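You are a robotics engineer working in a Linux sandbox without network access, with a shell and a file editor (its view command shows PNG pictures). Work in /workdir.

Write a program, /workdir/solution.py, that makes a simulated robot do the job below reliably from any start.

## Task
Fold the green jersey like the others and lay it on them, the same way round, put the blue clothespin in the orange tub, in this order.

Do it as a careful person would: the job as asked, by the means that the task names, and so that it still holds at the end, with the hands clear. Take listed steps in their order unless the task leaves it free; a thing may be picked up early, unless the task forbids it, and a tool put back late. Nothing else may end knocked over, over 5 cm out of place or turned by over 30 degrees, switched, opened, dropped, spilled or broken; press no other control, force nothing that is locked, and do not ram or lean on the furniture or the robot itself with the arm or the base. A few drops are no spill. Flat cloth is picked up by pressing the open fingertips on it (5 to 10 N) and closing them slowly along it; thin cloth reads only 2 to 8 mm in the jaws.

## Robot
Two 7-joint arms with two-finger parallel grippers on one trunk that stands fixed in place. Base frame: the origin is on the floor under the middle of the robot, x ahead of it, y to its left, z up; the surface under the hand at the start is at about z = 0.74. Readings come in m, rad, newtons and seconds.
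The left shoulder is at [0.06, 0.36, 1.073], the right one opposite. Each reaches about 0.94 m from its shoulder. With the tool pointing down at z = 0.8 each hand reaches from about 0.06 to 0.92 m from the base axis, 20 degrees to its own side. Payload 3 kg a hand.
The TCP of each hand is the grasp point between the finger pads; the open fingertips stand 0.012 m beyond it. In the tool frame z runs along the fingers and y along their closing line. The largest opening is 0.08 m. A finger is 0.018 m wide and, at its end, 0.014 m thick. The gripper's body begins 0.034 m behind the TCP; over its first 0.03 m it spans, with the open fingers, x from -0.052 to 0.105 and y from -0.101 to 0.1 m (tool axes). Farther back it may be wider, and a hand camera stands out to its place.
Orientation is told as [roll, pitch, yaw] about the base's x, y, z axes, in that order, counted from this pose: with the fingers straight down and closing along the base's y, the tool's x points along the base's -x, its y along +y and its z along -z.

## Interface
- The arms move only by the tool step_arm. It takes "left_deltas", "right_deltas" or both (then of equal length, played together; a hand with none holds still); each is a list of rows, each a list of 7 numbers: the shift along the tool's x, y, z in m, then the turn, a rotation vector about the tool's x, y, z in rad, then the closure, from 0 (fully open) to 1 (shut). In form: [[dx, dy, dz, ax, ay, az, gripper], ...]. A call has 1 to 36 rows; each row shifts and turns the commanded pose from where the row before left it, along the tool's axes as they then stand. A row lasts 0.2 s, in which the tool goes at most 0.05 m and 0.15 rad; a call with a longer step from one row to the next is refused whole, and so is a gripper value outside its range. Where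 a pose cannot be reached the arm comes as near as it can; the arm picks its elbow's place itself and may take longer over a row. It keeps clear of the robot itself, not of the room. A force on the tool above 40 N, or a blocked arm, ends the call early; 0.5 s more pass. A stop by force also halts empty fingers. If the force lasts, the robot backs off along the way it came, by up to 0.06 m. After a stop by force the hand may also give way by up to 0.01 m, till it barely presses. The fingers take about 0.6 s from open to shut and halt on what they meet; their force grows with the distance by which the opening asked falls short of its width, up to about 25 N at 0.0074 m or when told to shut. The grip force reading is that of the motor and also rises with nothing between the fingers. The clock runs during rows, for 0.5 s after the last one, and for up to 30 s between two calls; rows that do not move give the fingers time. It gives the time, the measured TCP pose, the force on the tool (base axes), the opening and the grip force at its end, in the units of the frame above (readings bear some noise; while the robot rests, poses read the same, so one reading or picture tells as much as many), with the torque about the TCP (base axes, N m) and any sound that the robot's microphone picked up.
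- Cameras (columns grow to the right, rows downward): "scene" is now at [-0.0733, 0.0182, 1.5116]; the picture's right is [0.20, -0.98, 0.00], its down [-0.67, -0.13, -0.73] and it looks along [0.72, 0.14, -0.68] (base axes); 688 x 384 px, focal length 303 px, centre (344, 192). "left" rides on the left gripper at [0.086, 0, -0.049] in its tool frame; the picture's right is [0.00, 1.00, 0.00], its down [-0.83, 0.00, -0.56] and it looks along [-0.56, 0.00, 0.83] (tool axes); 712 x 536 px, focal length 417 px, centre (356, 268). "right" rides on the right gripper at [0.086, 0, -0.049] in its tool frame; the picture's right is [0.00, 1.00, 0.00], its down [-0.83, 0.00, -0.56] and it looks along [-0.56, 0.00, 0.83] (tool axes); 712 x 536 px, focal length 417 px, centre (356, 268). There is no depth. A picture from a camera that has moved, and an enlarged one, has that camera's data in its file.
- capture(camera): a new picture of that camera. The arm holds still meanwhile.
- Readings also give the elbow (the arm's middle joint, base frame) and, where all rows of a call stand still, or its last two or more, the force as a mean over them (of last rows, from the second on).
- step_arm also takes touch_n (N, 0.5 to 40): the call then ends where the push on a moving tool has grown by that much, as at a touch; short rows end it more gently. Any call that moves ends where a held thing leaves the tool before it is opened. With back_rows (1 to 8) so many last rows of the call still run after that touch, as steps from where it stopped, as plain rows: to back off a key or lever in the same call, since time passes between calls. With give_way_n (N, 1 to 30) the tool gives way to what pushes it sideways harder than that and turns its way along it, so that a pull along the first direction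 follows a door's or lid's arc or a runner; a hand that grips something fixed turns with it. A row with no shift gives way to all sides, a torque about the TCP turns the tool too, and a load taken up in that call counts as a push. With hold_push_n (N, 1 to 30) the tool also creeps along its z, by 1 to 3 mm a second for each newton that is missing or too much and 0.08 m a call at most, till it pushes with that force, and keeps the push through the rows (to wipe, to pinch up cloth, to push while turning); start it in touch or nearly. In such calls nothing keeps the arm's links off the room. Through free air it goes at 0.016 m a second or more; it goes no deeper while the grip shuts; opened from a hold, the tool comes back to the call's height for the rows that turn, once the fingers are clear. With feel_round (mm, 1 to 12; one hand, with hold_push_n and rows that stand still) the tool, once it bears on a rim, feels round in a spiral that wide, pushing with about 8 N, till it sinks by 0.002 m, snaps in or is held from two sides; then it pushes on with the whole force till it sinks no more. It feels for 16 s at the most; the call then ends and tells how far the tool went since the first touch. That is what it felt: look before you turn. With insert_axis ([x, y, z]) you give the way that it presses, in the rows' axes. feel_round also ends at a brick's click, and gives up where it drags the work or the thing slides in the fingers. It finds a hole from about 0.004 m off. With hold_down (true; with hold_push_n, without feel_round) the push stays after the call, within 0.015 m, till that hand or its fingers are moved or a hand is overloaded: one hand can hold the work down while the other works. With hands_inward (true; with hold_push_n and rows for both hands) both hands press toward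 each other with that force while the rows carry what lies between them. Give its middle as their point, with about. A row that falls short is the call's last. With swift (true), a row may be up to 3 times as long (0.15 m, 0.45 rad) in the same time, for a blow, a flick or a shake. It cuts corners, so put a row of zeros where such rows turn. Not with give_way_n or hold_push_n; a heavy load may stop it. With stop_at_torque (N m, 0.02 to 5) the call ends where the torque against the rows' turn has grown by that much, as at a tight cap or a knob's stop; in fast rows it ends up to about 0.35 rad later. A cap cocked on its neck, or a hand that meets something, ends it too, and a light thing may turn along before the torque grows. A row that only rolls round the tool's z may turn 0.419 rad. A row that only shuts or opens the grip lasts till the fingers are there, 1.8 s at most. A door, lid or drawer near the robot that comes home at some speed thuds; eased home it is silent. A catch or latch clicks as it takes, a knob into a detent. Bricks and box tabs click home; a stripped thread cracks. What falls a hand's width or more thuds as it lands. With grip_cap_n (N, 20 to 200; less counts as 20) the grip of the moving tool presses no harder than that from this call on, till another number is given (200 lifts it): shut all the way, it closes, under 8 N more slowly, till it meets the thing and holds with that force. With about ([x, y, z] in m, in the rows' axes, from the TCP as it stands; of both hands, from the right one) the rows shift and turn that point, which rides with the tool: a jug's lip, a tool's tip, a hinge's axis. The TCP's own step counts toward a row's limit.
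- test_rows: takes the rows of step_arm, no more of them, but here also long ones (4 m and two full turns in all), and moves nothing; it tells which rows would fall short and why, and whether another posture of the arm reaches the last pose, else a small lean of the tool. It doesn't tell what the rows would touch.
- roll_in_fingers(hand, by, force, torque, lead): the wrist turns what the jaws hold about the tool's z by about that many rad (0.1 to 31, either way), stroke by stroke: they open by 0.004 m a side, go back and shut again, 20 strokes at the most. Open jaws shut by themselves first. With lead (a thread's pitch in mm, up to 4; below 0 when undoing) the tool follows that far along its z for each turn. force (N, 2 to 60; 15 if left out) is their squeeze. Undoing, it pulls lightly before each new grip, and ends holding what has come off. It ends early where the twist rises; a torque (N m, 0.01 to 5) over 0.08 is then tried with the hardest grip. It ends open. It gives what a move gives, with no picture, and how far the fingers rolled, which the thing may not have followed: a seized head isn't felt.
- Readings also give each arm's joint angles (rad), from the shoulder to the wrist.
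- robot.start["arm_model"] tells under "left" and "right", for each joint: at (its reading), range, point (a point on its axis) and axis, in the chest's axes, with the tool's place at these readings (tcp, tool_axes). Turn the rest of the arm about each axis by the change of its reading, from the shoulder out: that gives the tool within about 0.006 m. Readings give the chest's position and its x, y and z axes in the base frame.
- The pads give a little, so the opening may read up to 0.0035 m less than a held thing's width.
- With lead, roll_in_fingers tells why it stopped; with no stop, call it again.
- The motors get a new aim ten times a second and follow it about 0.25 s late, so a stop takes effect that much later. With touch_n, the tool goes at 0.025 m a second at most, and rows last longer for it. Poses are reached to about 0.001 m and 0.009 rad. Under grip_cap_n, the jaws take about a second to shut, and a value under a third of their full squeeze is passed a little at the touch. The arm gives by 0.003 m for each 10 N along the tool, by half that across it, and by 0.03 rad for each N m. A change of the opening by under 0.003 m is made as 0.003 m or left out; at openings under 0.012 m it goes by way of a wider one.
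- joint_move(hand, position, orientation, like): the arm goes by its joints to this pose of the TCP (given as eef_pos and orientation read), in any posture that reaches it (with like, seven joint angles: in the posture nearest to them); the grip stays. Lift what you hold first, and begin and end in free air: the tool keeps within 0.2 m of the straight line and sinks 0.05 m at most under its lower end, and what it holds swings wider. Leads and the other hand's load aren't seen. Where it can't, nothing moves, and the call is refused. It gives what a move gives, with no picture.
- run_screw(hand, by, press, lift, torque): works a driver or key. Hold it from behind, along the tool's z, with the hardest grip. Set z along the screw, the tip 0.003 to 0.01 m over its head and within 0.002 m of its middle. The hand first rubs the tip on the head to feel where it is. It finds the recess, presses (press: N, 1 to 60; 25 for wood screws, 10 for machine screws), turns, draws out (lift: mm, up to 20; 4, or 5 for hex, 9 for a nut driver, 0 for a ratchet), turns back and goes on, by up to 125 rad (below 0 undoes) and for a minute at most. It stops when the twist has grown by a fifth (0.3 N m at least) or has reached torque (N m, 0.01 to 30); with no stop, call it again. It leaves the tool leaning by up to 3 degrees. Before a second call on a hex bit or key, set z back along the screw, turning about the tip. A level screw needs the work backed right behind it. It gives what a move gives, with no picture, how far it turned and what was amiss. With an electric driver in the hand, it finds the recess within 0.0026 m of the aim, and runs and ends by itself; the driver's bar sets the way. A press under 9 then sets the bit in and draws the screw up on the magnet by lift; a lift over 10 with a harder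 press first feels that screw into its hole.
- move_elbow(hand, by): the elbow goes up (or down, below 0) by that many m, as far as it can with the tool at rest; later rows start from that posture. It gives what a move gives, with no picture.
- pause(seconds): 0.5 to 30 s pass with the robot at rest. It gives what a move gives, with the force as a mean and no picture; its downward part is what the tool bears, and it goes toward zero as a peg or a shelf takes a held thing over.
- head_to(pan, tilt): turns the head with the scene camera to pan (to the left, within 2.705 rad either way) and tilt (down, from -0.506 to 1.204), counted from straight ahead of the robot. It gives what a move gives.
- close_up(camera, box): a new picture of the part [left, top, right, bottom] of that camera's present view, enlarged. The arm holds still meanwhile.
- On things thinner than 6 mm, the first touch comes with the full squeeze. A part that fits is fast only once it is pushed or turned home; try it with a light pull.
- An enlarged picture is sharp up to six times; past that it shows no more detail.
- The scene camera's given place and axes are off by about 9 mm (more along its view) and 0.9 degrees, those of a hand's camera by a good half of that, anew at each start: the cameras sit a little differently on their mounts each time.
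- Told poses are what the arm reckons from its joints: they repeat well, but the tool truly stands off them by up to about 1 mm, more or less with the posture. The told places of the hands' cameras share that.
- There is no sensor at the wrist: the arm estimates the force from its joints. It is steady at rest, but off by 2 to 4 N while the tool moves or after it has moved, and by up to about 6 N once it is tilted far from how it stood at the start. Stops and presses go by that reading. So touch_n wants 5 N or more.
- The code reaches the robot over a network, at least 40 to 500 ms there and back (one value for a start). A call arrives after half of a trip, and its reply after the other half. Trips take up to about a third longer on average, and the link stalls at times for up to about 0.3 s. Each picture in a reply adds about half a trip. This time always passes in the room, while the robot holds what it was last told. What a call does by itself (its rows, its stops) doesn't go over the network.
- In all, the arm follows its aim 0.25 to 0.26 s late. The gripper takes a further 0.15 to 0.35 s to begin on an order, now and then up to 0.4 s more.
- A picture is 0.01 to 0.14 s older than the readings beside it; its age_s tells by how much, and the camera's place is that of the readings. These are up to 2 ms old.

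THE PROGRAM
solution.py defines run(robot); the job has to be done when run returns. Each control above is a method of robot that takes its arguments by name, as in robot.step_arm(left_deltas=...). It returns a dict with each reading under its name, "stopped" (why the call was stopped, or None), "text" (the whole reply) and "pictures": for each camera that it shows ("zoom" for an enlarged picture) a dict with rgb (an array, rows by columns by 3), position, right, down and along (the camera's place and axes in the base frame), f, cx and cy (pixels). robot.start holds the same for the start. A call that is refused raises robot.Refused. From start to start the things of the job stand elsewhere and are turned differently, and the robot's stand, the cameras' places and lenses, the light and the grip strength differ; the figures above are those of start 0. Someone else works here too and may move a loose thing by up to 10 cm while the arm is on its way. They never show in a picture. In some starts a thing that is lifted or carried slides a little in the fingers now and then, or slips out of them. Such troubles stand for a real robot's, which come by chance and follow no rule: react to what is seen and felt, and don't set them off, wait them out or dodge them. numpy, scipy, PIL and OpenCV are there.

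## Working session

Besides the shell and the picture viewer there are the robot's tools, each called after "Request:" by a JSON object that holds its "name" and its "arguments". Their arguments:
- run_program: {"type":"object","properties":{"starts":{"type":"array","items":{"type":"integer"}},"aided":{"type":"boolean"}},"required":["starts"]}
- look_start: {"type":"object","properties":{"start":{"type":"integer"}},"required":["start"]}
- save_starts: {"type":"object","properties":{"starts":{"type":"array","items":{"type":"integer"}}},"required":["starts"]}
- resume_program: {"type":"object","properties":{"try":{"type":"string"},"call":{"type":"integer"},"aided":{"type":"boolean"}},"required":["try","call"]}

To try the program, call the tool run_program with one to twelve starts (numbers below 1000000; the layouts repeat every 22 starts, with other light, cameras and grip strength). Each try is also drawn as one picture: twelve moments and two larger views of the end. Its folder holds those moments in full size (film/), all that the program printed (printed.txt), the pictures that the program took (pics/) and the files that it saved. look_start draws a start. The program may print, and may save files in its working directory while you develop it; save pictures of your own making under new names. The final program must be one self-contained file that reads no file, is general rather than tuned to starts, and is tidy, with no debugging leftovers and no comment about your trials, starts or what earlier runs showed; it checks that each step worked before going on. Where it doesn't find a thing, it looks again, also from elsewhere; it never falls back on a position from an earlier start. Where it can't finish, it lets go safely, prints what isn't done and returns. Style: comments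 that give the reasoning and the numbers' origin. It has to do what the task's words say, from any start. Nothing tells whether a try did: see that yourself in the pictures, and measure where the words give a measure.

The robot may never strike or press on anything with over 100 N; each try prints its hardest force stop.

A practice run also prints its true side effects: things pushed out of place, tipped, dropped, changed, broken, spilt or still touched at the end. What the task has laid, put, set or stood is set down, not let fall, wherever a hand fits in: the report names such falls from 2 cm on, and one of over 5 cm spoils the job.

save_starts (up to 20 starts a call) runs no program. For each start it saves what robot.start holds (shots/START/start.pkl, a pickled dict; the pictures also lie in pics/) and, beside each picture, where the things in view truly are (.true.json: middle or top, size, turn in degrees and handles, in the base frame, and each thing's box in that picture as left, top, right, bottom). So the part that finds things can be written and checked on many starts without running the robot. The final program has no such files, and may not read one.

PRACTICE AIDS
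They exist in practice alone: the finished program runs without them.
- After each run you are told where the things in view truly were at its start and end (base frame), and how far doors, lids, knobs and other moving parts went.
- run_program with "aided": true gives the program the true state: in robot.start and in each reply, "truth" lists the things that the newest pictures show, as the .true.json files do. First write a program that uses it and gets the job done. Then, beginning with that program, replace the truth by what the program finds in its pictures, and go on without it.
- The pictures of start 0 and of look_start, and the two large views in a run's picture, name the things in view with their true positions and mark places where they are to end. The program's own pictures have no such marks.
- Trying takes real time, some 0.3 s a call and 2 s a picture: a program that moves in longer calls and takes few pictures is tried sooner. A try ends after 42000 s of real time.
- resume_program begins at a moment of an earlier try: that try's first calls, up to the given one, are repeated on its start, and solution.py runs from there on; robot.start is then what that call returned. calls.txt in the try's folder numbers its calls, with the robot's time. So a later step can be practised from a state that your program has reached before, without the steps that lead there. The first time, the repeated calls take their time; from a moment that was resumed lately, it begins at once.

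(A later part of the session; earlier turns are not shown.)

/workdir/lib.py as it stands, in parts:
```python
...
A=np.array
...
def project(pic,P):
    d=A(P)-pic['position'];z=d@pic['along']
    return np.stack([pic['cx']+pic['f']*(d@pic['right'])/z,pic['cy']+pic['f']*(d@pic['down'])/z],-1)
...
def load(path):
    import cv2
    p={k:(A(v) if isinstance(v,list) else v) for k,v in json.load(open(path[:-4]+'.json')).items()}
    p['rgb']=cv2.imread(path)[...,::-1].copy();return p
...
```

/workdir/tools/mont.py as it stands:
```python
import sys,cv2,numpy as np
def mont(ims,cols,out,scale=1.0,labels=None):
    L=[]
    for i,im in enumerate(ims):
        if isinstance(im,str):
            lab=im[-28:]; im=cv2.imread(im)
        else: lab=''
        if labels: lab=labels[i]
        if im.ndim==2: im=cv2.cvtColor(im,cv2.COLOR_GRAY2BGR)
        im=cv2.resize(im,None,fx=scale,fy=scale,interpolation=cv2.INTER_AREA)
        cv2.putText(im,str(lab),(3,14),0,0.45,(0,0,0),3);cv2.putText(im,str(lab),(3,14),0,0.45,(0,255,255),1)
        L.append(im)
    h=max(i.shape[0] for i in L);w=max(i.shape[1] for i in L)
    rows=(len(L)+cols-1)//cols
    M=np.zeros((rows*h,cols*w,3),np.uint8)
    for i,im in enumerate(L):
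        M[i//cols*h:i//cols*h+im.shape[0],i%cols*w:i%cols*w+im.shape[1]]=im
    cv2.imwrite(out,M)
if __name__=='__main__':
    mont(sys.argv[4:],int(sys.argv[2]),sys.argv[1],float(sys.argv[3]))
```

View /workdir/view/a.png

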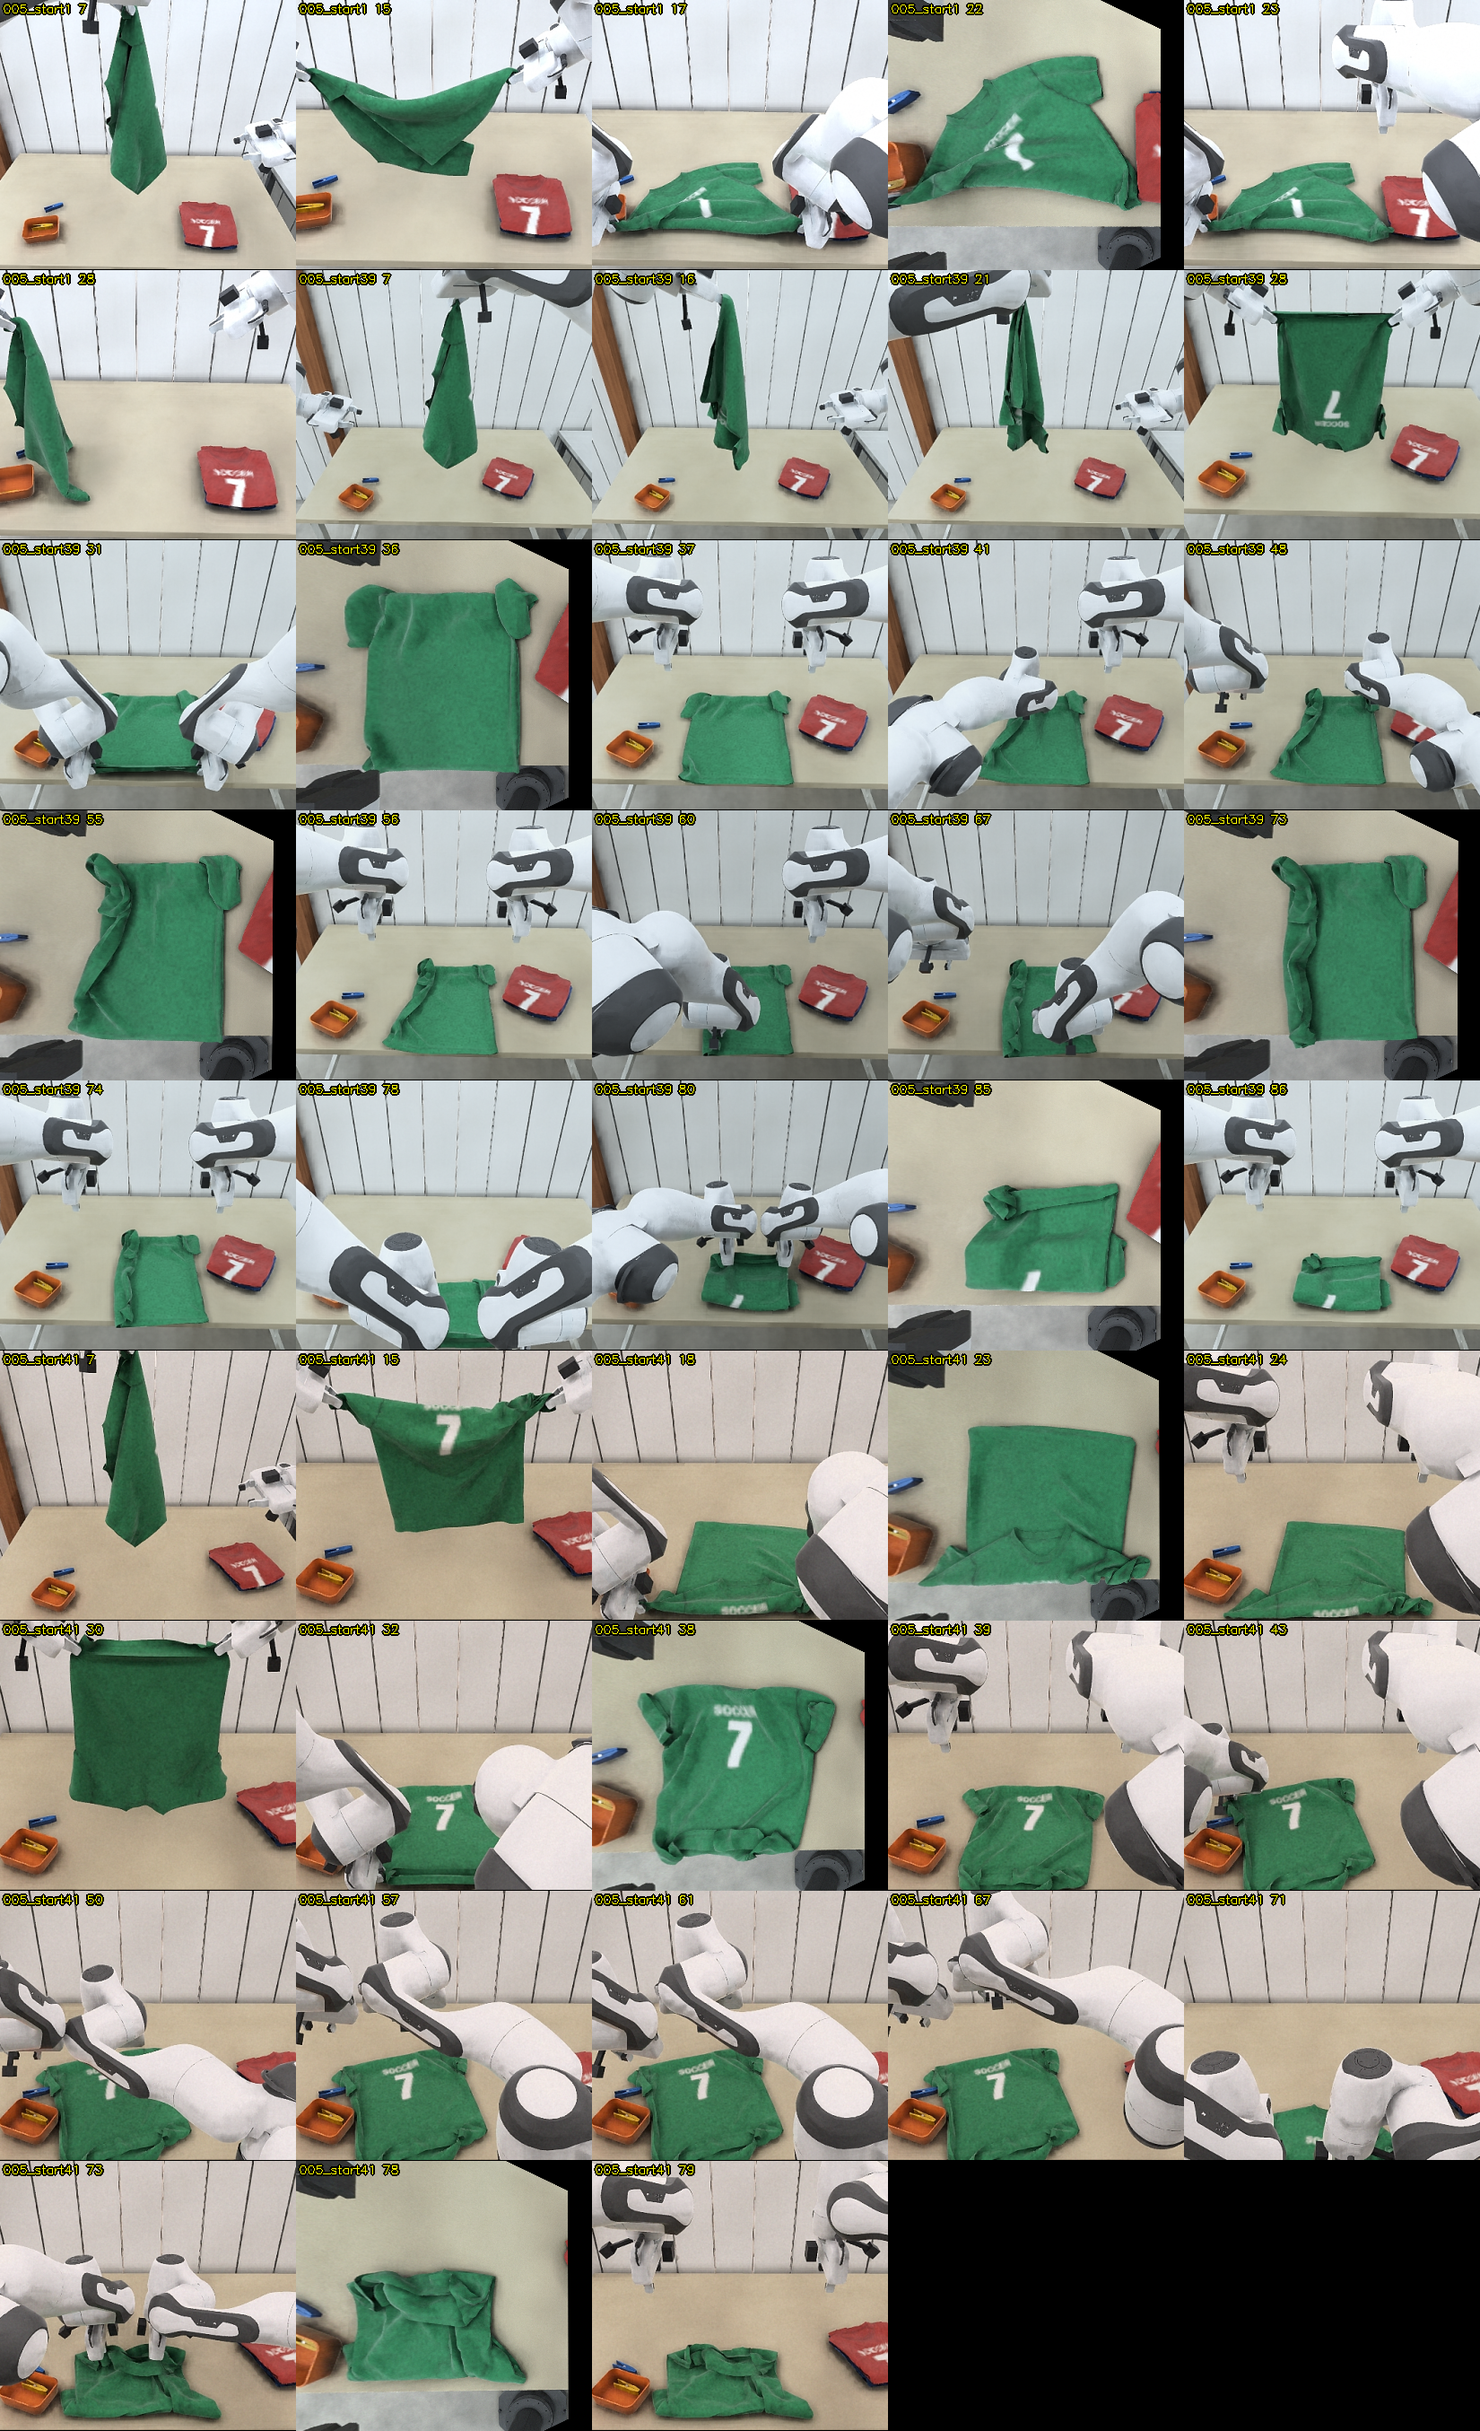

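View /workdir/view/b.png

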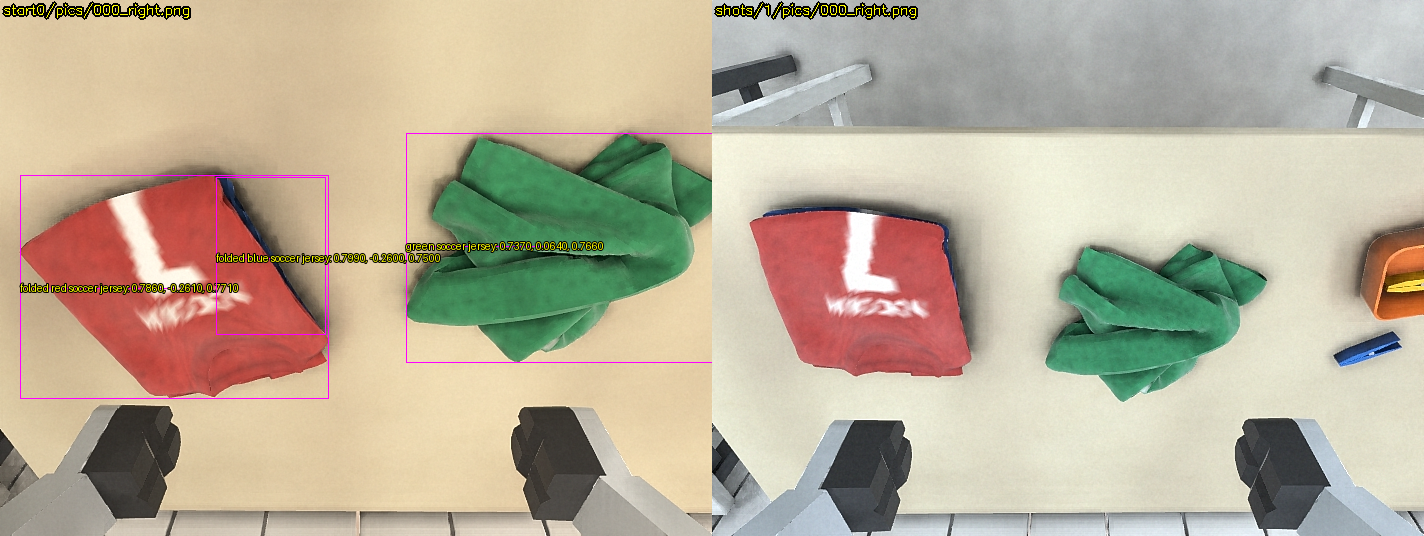

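```bash
cd /workdir; python3 - <<'E'
import json,glob,numpy as np,pickle
for n in range(22):
    T={}
    for f in glob.glob(f'shots/{n}/pics/*.true.json'):
        for t in json.load(open(f))['things']: T[t['name']]=t
    r=T['folded red soccer jersey'];b=T['folded blue soccer jersey'];tub=T['orange tub'];p=T['blue clothespin'];j=T['green soccer jersey']
    a=np.radians(r['yaw']+90);ext=0.122*abs(np.sin(a))+0.1075*np.cos(a)
    print(n,'yj',j['centre'][:2],'pile',r['centre'][:2],r['yaw']+90,'blue d',np.round(np.array(b['centre'][:2])-r['centre'][:2],3),b['yaw']-r['yaw'],'left edge',round(r['centre'][1]+ext,2),'tub',tub['centre'][:2],tub['yaw'],'pin',p['centre'][:2],p['yaw'],'gap',round(min(tub['centre'][1]-0.065,p['centre'][1]-0.035)-r['centre'][1]-ext,2))
s=pickle.load(open('shots/0/start.pkl','rb'));m=s['arm_model']['left']
for k in m: print(k,np.round(m[k],3).tolist())
E
python3 - <<'E'
import sys;sys.path.insert(0,'/workdir');sys.path.insert(0,'/workdir/tools')
from lib import *;from seq import top;import cv2
from mont import mont
ims=[]
for f,yc in (('runs/005_start1/pics/022_right.png',0.1),('runs/005_start41/pics/038_right.png',0.0)):
    p=load('/workdir/'+f);im=top(p,0.45,1.0,yc,0.66,0.001)
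    for i in range(0,660,50): cv2.line(im,(i+30,0),(i+30,550),(255,255,255),1)
    for i in range(0,550,50): cv2.line(im,(0,i),(660,i),(255,255,255),1)
    ims.append(im)
mont(ims,2,'/workdir/view/a.png')
E
```

```text
0 yj [0.737, 0.064] pile [0.786, -0.261] 21.0 blue d [0.013 0.001] -3.0 left edge -0.12 tub [0.6, 0.336] -81.0 pin [0.827, 0.355] -49.0 gap 0.39Traceback (most recent call last):
  File "<stdin>", line 6, in <module>
KeyError: 'folded blue soccer jersey'
```

View /workdir/view/a.png

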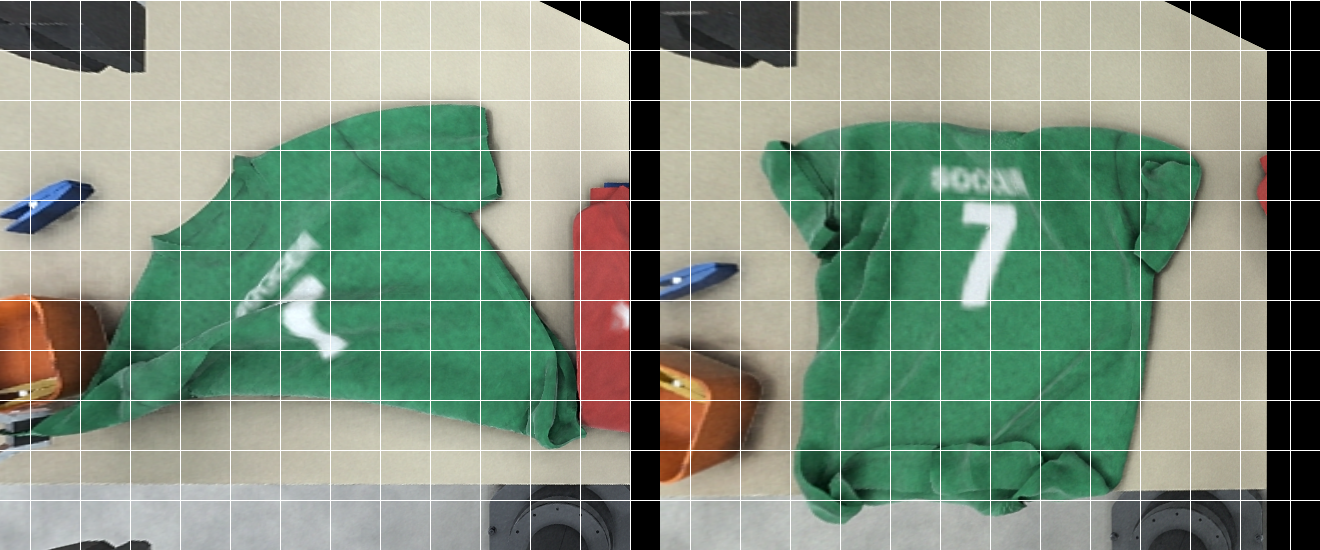

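```bash
cd /workdir; python3 - <<'E'
import json,glob,numpy as np,pickle
for n in range(22):
    T={}
    for f in glob.glob(f'shots/{n}/pics/*.true.json'):
        for t in json.load(open(f))['things']: T[t['name']]=t
    r=T['folded red soccer jersey'];tub=T.get('orange tub');p=T.get('blue clothespin');j=T['green soccer jersey']
    if not tub or not p: print(n,list(T));continue
    a=np.radians(r['yaw']+90);ext=0.122*abs(np.sin(a))+0.1075*np.cos(a)
    print(n,'yj',j['centre'][:2],'pile',r['centre'][:2],r['yaw']+90,'edge',round(r['centre'][1]+ext,2),'tub',tub['centre'][:2],tub['yaw'],'pin',p['centre'][:2],p['yaw'],'gap',round(min(tub['centre'][1]-0.065,p['centre'][1]-0.035)-r['centre'][1]-ext,2))
s=pickle.load(open('shots/0/start.pkl','rb'));m=s['arm_model']['left']
for k in m: print(k,np.round(m[k],3).tolist())
E
```

```text
0 yj [0.737, 0.064] pile [0.786, -0.261] 21.0 edge -0.12 tub [0.6, 0.336] -81.0 pin [0.827, 0.355] -49.0 gap 0.39
1 yj [0.737, 0.064] pile [0.697, -0.253] -2.0 edge -0.14 tub [0.652, 0.37] -77.0 pin [0.79, 0.365] -59.0 gap 0.45
2 yj [0.737, -0.136] pile [0.774, -0.419] -21.0 edge -0.27 tub [0.678, 0.254] -80.0 pin [0.818, 0.231] -79.0 gap 0.46Traceback (most recent call last):
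  File "<stdin>", line 6, in <module>
KeyError: 'folded red soccer jersey'
```

```bash
cd /workdir; python3 - <<'E'
import json,glob,numpy as np,pickle
for n in range(22):
    T={}
    for f in glob.glob(f'shots/{n}/pics/*.true.json'):
        for t in json.load(open(f))['things']: T[t['name']]=t
    r=T.get('folded red soccer jersey') or T.get('folded blue soccer jersey');tub=T.get('orange tub');p=T.get('blue clothespin');j=T.get('green soccer jersey')
    if not tub or not p or not r: print(n,list(T));continue
    a=np.radians(r['yaw']+90);ext=0.122*abs(np.sin(a))+0.1075*np.cos(a)
    print(n,'yj',j['centre'][:2],r['name'][7:10],r['centre'][:2],r['yaw']+90,'edge',round(r['centre'][1]+ext,2),'tub',tub['centre'][:2],tub['yaw'],'pin',p['centre'][:2],p['yaw'],'gap',round(min(tub['centre'][1]-0.065,p['centre'][1]-0.035)-r['centre'][1]-ext,2))
s=pickle.load(open('shots/0/start.pkl','rb'));m=s['arm_model']['left']
for k in m: print(k,np.round(m[k],3).tolist())
E
python3 tools/mont.py view/a.png 4 0.6 $(for i in $(seq 0 23); do echo shots/$i/pics/000_scene.png; done)
```

```text
0 yj [0.737, 0.064] red [0.786, -0.261] 21.0 edge -0.12 tub [0.6, 0.336] -81.0 pin [0.827, 0.355] -49.0 gap 0.39
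1 yj [0.737, 0.064] red [0.697, -0.253] -2.0 edge -0.14 tub [0.652, 0.37] -77.0 pin [0.79, 0.365] -59.0 gap 0.45
2 yj [0.737, -0.136] red [0.774, -0.419] -21.0 edge -0.27 tub [0.678, 0.254] -80.0 pin [0.818, 0.231] -79.0 gap 0.46
3 ['green soccer jersey', 'blue clothespin', 'pin tub', 'orange tub', 'yellow clothespin']
4 yj [0.737, -0.036] red [0.761, -0.366] 6.0 edge -0.25 tub [0.668, 0.29] -75.0 pin [0.843, 0.287] -110.0 gap 0.47
5 yj [0.737, -0.136] red [0.715, -0.478] 30.0 edge -0.32 tub [0.627, 0.229] -83.0 pin [0.736, 0.189] -74.0 gap 0.48
6 yj [0.737, -0.236] red [0.726, -0.519] -10.0 edge -0.39 tub [0.603, 0.146] -65.0 pin [0.803, 0.177] -107.0 gap 0.47
7 yj [0.737, -0.136] red [0.692, -0.508] 13.0 edge -0.38 tub [0.608, 0.244] -117.0 pin [0.747, 0.258] -59.0 gap 0.55
8 ['green soccer jersey', 'blue clothespin', 'pin tub', 'orange tub', 'yellow clothespin']
9 yj [0.737, -0.136] red [0.766, -0.417] 16.0 edge -0.28 tub [0.647, 0.216] -106.0 pin [0.777, 0.197] -75.0 gap 0.43
10 ['green soccer jersey', 'blue clothespin', 'pin tub', 'orange tub', 'yellow clothespin']
11 ['green soccer jersey', 'blue clothespin', 'pin tub', 'orange tub', 'yellow clothespin']
12 ['green soccer jersey', 'blue clothespin', 'pin tub', 'orange tub', 'yellow clothespin']
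13 ['green soccer jersey', 'blue clothespin', 'pin tub', 'orange tub', 'yellow clothespin']
14 ['green soccer jersey', 'blue clothespin', 'pin tub', 'orange tub', 'yellow clothespin']
15 ['green soccer jersey', 'blue clothespin', 'pin tub', 'orange tub', 'yellow clothespin']
16 ['green soccer jersey', 'blue clothespin', 'pin tub', 'orange tub', 'yellow clothespin']
17 ['green soccer jersey', 'blue clothespin', 'pin tub', 'orange tub', 'yellow clothespin']
18 ['green soccer jersey', 'blue clothespin', 'pin tub', 'orange tub', 'yellow clothespin']
19 yj [0.737, -0.036] red [0.758, -0.392] 21.0 edge -0.25 tub [0.608, 0.3] -112.0 pin [0.73, 0.297] -71.0 gap 0.48
20 ['green soccer jersey', 'blue clothespin', 'pin tub', 'orange tub', 'yellow clothespin']
21 yj [0.737, -0.136] red [0.766, -0.489] 3.0 edge -0.38 tub [0.598, 0.12] -97.0 pin [0.696, 0.268] -74.0 gap 0.43
at [-0.055, -0.293, 0.021, 2.539, 0.008, 0.895, -0.039]
range [[-2.862, 2.862], [-1.728, 1.728], [-2.862, 2.862], [0.105, 3.037], [-2.862, 2.862], [-0.576, 3.124], [-3.648, 2.077]]
point [[0.06, 0.36, 0.0], [0.06, 0.36, 0.0], [-0.031, 0.355, 0.303], [0.048, 0.358, 0.326], [0.399, 0.371, 0.151], [0.399, 0.371, 0.151], [0.487, 0.374, 0.044]]
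axis [[0.0, 0.0, -1.0], [-0.055, 0.998, 0.0], [0.288, 0.016, -0.958], [-0.034, 0.999, 0.006], [-0.78, -0.031, 0.625], [-0.04, 0.999, -0.0], [-0.0, 0.0, 1.0]]Traceback (most recent call last):
  File "<stdin>", line 11, in <module>
    return _wrapfunc(a, 'round', decimals=decimals, out=out)
    return _wrapit(obj, method, *args, **kwds)
    result = getattr(arr, method)(*args, **kwds)
numpy._core._exceptions._UFuncOutputCastingError: Cannot cast ufunc 'multiply' output from dtype('float64') to dtype('bool') with casting rule 'same_kind'
```

View /workdir/view/a.png

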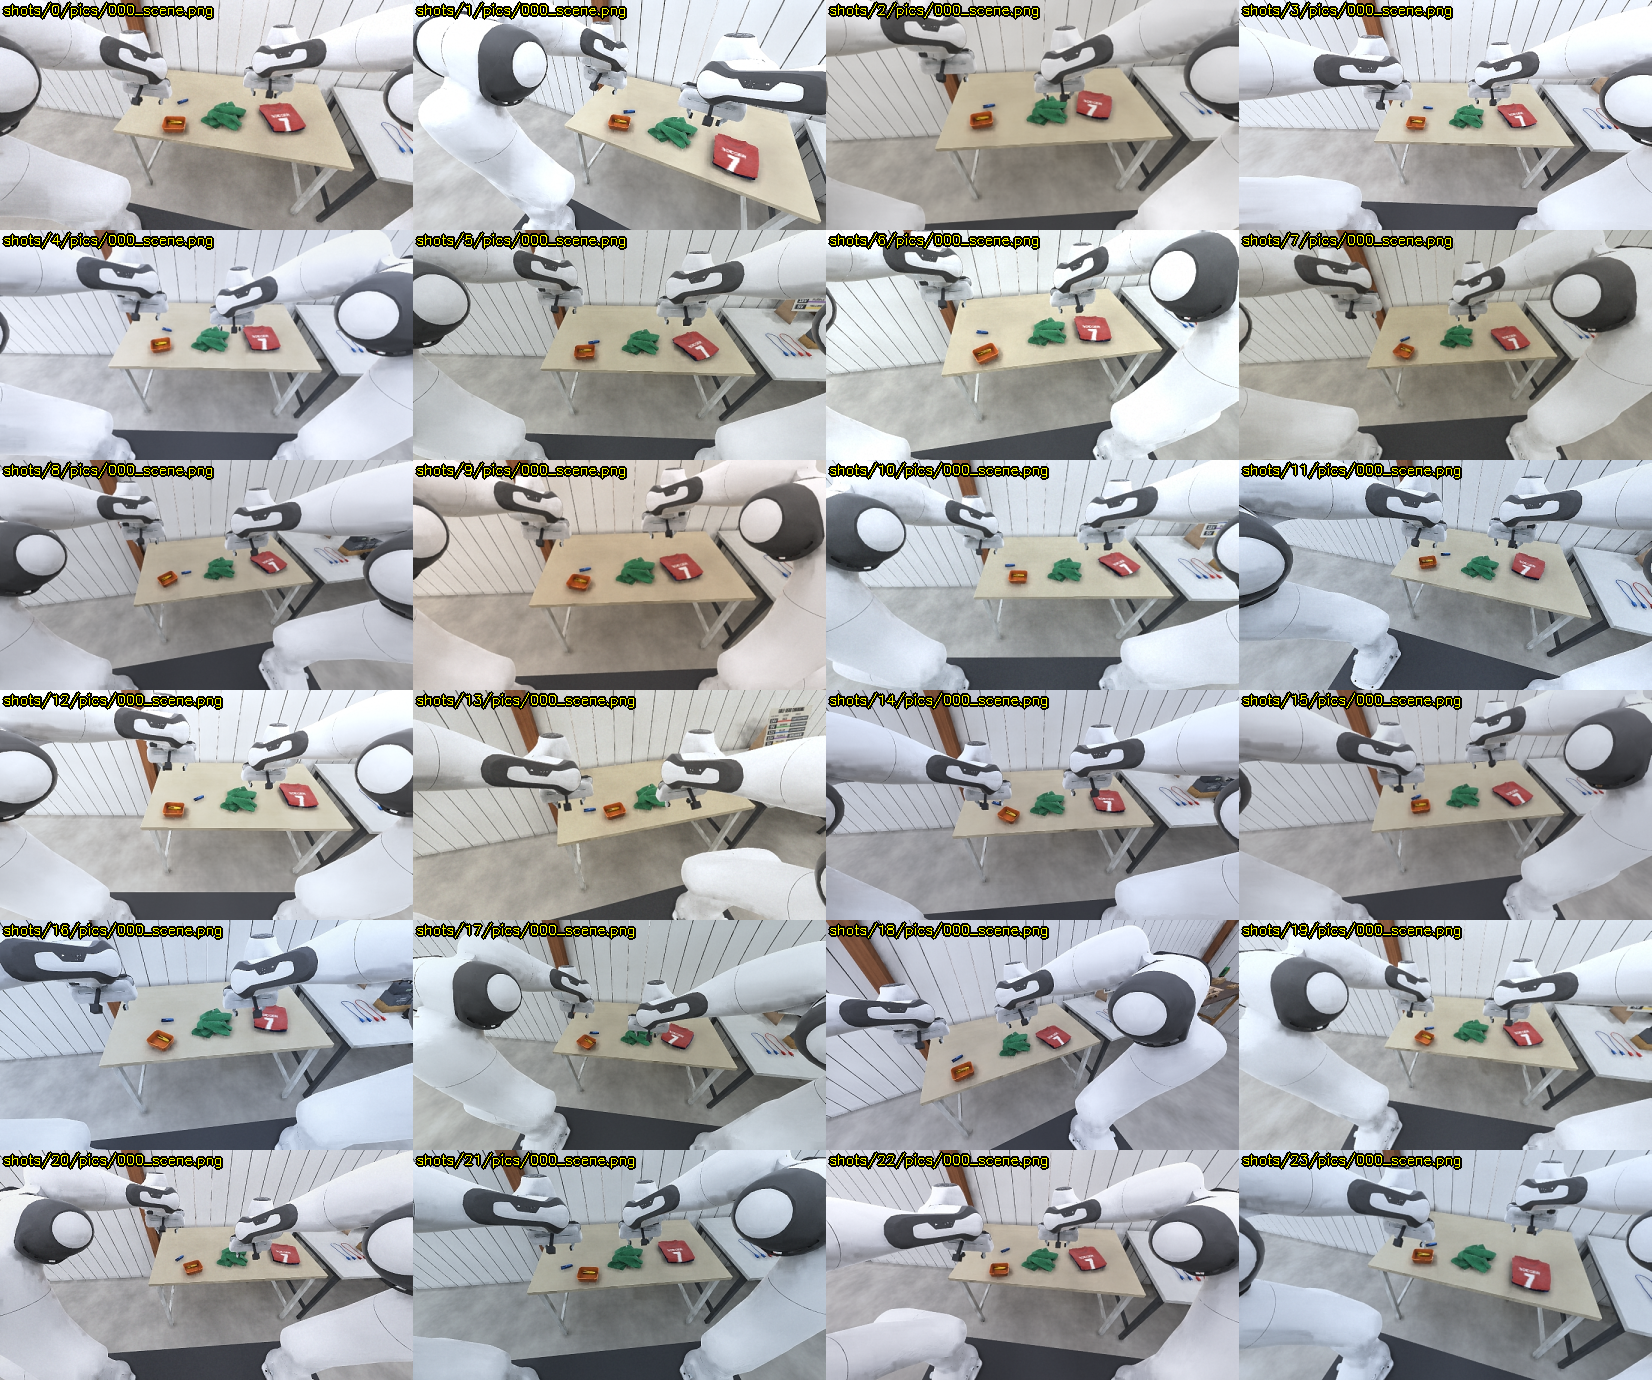

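```bash
cd /workdir; python3 - <<'E'
import sys;sys.path.insert(0,'/workdir')
from lib import *
import cv2,glob
def stat(p,P,r=3):
    uv=project(p,P)
    if not(5<uv[0]<p['rgb'].shape[1]-5 and 5<uv[1]<p['rgb'].shape[0]-5): return None
    u,v=uv.round().astype(int);c=np.median(p['rgb'][v-r:v+r+1,u-r:u+r+1].reshape(-1,3),0);h=cv2.cvtColor(c.astype(np.uint8)[None,None],cv2.COLOR_RGB2HSV_FULL)[0,0]
    return (int(h[0]*360/256),int(h[1]),int(h[2]))
for cam in('scene','right','left'):
    R={k:[] for k in('green','table','red','tub','pin','yellow')}
    for n in range(24):
        p=load(f'shots/{n}/pics/000_{cam}.png');T={t['name']:t for f in glob.glob(f'shots/{n}/pics/*.true.json') for t in json.load(open(f))['things']}
        c=A(T['green soccer jersey']['centre'])
        Q={'green':c+[0,0,0.02],'table':[0.57,c[1]+0.15,0.74],'pin':T['blue clothespin']['centre'],'yellow':T['yellow clothespin']['centre'],'tub':A(T['orange tub']['centre'])+[-0.035,0,0],'red':[0.76,c[1]-0.27,0.78]}
        for k,P in Q.items():
            s=stat(p,P,1)
            if s: R[k].append(s)
    for k,v in R.items():
        if v:
            v=A(v);
            if k=='red': v[:,0]=(v[:,0]+180)%360-180
            print(cam,k,len(v),'H',np.percentile(v[:,0],[0,15,50,85,100]).round(),'S',np.percentile(v[:,1],[0,15,50,85,100]).round(),'V',np.percentile(v[:,2],[0,50,100]).round())
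E
```

```text
Traceback (most recent call last):
  File "<stdin>", line 16, in <module>
  File "<stdin>", line 8, in stat
OverflowError: Python integer 360 out of bounds for uint8
```

```bash
cd /workdir; python3 - <<'E'
import sys;sys.path.insert(0,'/workdir')
from lib import *
import cv2,glob
def stat(p,P,r=3):
    uv=project(p,P)
    if not(5<uv[0]<p['rgb'].shape[1]-5 and 5<uv[1]<p['rgb'].shape[0]-5): return None
    u,v=uv.round().astype(int);c=np.median(p['rgb'][v-r:v+r+1,u-r:u+r+1].reshape(-1,3),0);h=cv2.cvtColor(c.astype(np.uint8)[None,None],cv2.COLOR_RGB2HSV_FULL)[0,0].astype(int)
    return (int(h[0]*360/256),int(h[1]),int(h[2]))
for cam in('scene','right','left'):
    R={k:[] for k in('green','table','red','tub','pin','yellow')}
    for n in range(24):
        p=load(f'shots/{n}/pics/000_{cam}.png');T={t['name']:t for f in glob.glob(f'shots/{n}/pics/*.true.json') for t in json.load(open(f))['things']}
        c=A(T['green soccer jersey']['centre'])
        Q={'green':c+[0,0,0.02],'table':[0.59,c[1]+0.15,0.74],'pin':T['blue clothespin']['centre'],'yellow':T['yellow clothespin']['centre'],'tub':A(T['orange tub']['centre'])+[-0.035,0,0],'red':[0.76,c[1]-0.27,0.78]}
        for k,P in Q.items():
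            s=stat(p,P,1)
            if s: R[k].append(s)
    for k,v in R.items():
        if v:
            v=A(v);
            if k=='red': v[:,0]=(v[:,0]+180)%360-180
            print(cam,k,len(v),'H',np.percentile(v[:,0],[0,15,50,85,100]).round(),'S',np.percentile(v[:,1],[0,15,50,85,100]).round(),'V',np.percentile(v[:,2],[0,50,100]).round())
E
```

```text
scene green 24 H [139. 145. 150. 154. 191.] S [ 20. 131. 144. 149. 155.] V [ 91. 106. 139.]
scene table 24 H [ 28.  36.  43.  55. 132.] S [ 7. 19. 31. 46. 62.] V [159. 191. 223.]
scene red 24 H [-148.   -5.    0.   34.   52.] S [ 17.  32. 116. 133. 137.] V [ 67. 148. 196.]
scene tub 24 H [16. 18. 19. 21. 30.] S [ 38. 150. 182. 194. 204.] V [ 85. 132. 209.]
scene pin 24 H [  0.  32. 216. 224. 240.] S [  2.  22.  80. 169. 200.] V [ 50. 152. 202.]
scene yellow 24 H [19. 21. 32. 39. 45.] S [152. 170. 203. 247. 255.] V [ 98. 148. 226.]
right green 24 H [139. 143. 150. 155. 158.] S [134. 143. 148. 155. 157.] V [ 62. 119. 139.]
right table 22 H [ 35.  39.  51.  89. 240.] S [ 1. 13. 26. 46. 56.] V [125. 195. 223.]
right red 24 H [-38.  -4.   0.  20. 129.] S [ 14.  48. 120. 136. 149.] V [ 93. 166. 218.]
right tub 2 H [19. 19. 19. 19. 19.] S [176. 176. 178. 179. 179.] V [ 84. 110. 135.]
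right pin 9 H [215. 216. 219. 222. 222.] S [ 85. 102. 158. 177. 183.] V [ 83. 131. 197.]
right yellow 4 H [39. 39. 41. 44. 46.] S [173. 185. 202. 227. 245.] V [123. 152. 189.]
left green 9 H [144. 149. 153. 198. 225.] S [ 20.  46. 137. 145. 148.] V [ 43. 124. 153.]
left table 18 H [ 35.  40.  46.  53. 180.] S [13. 17. 33. 42. 49.] V [171. 190. 231.]
left tub 24 H [15. 16. 18. 21. 22.] S [159. 165. 172. 181. 191.] V [147. 188. 240.]
left pin 24 H [ 29. 215. 217. 221. 247.] S [  4.  74. 158. 181. 255.] V [ 77. 156. 240.]
left yellow 24 H [35. 39. 45. 47. 52.] S [ 73. 126. 172. 187. 244.] V [138. 204. 245.]
```

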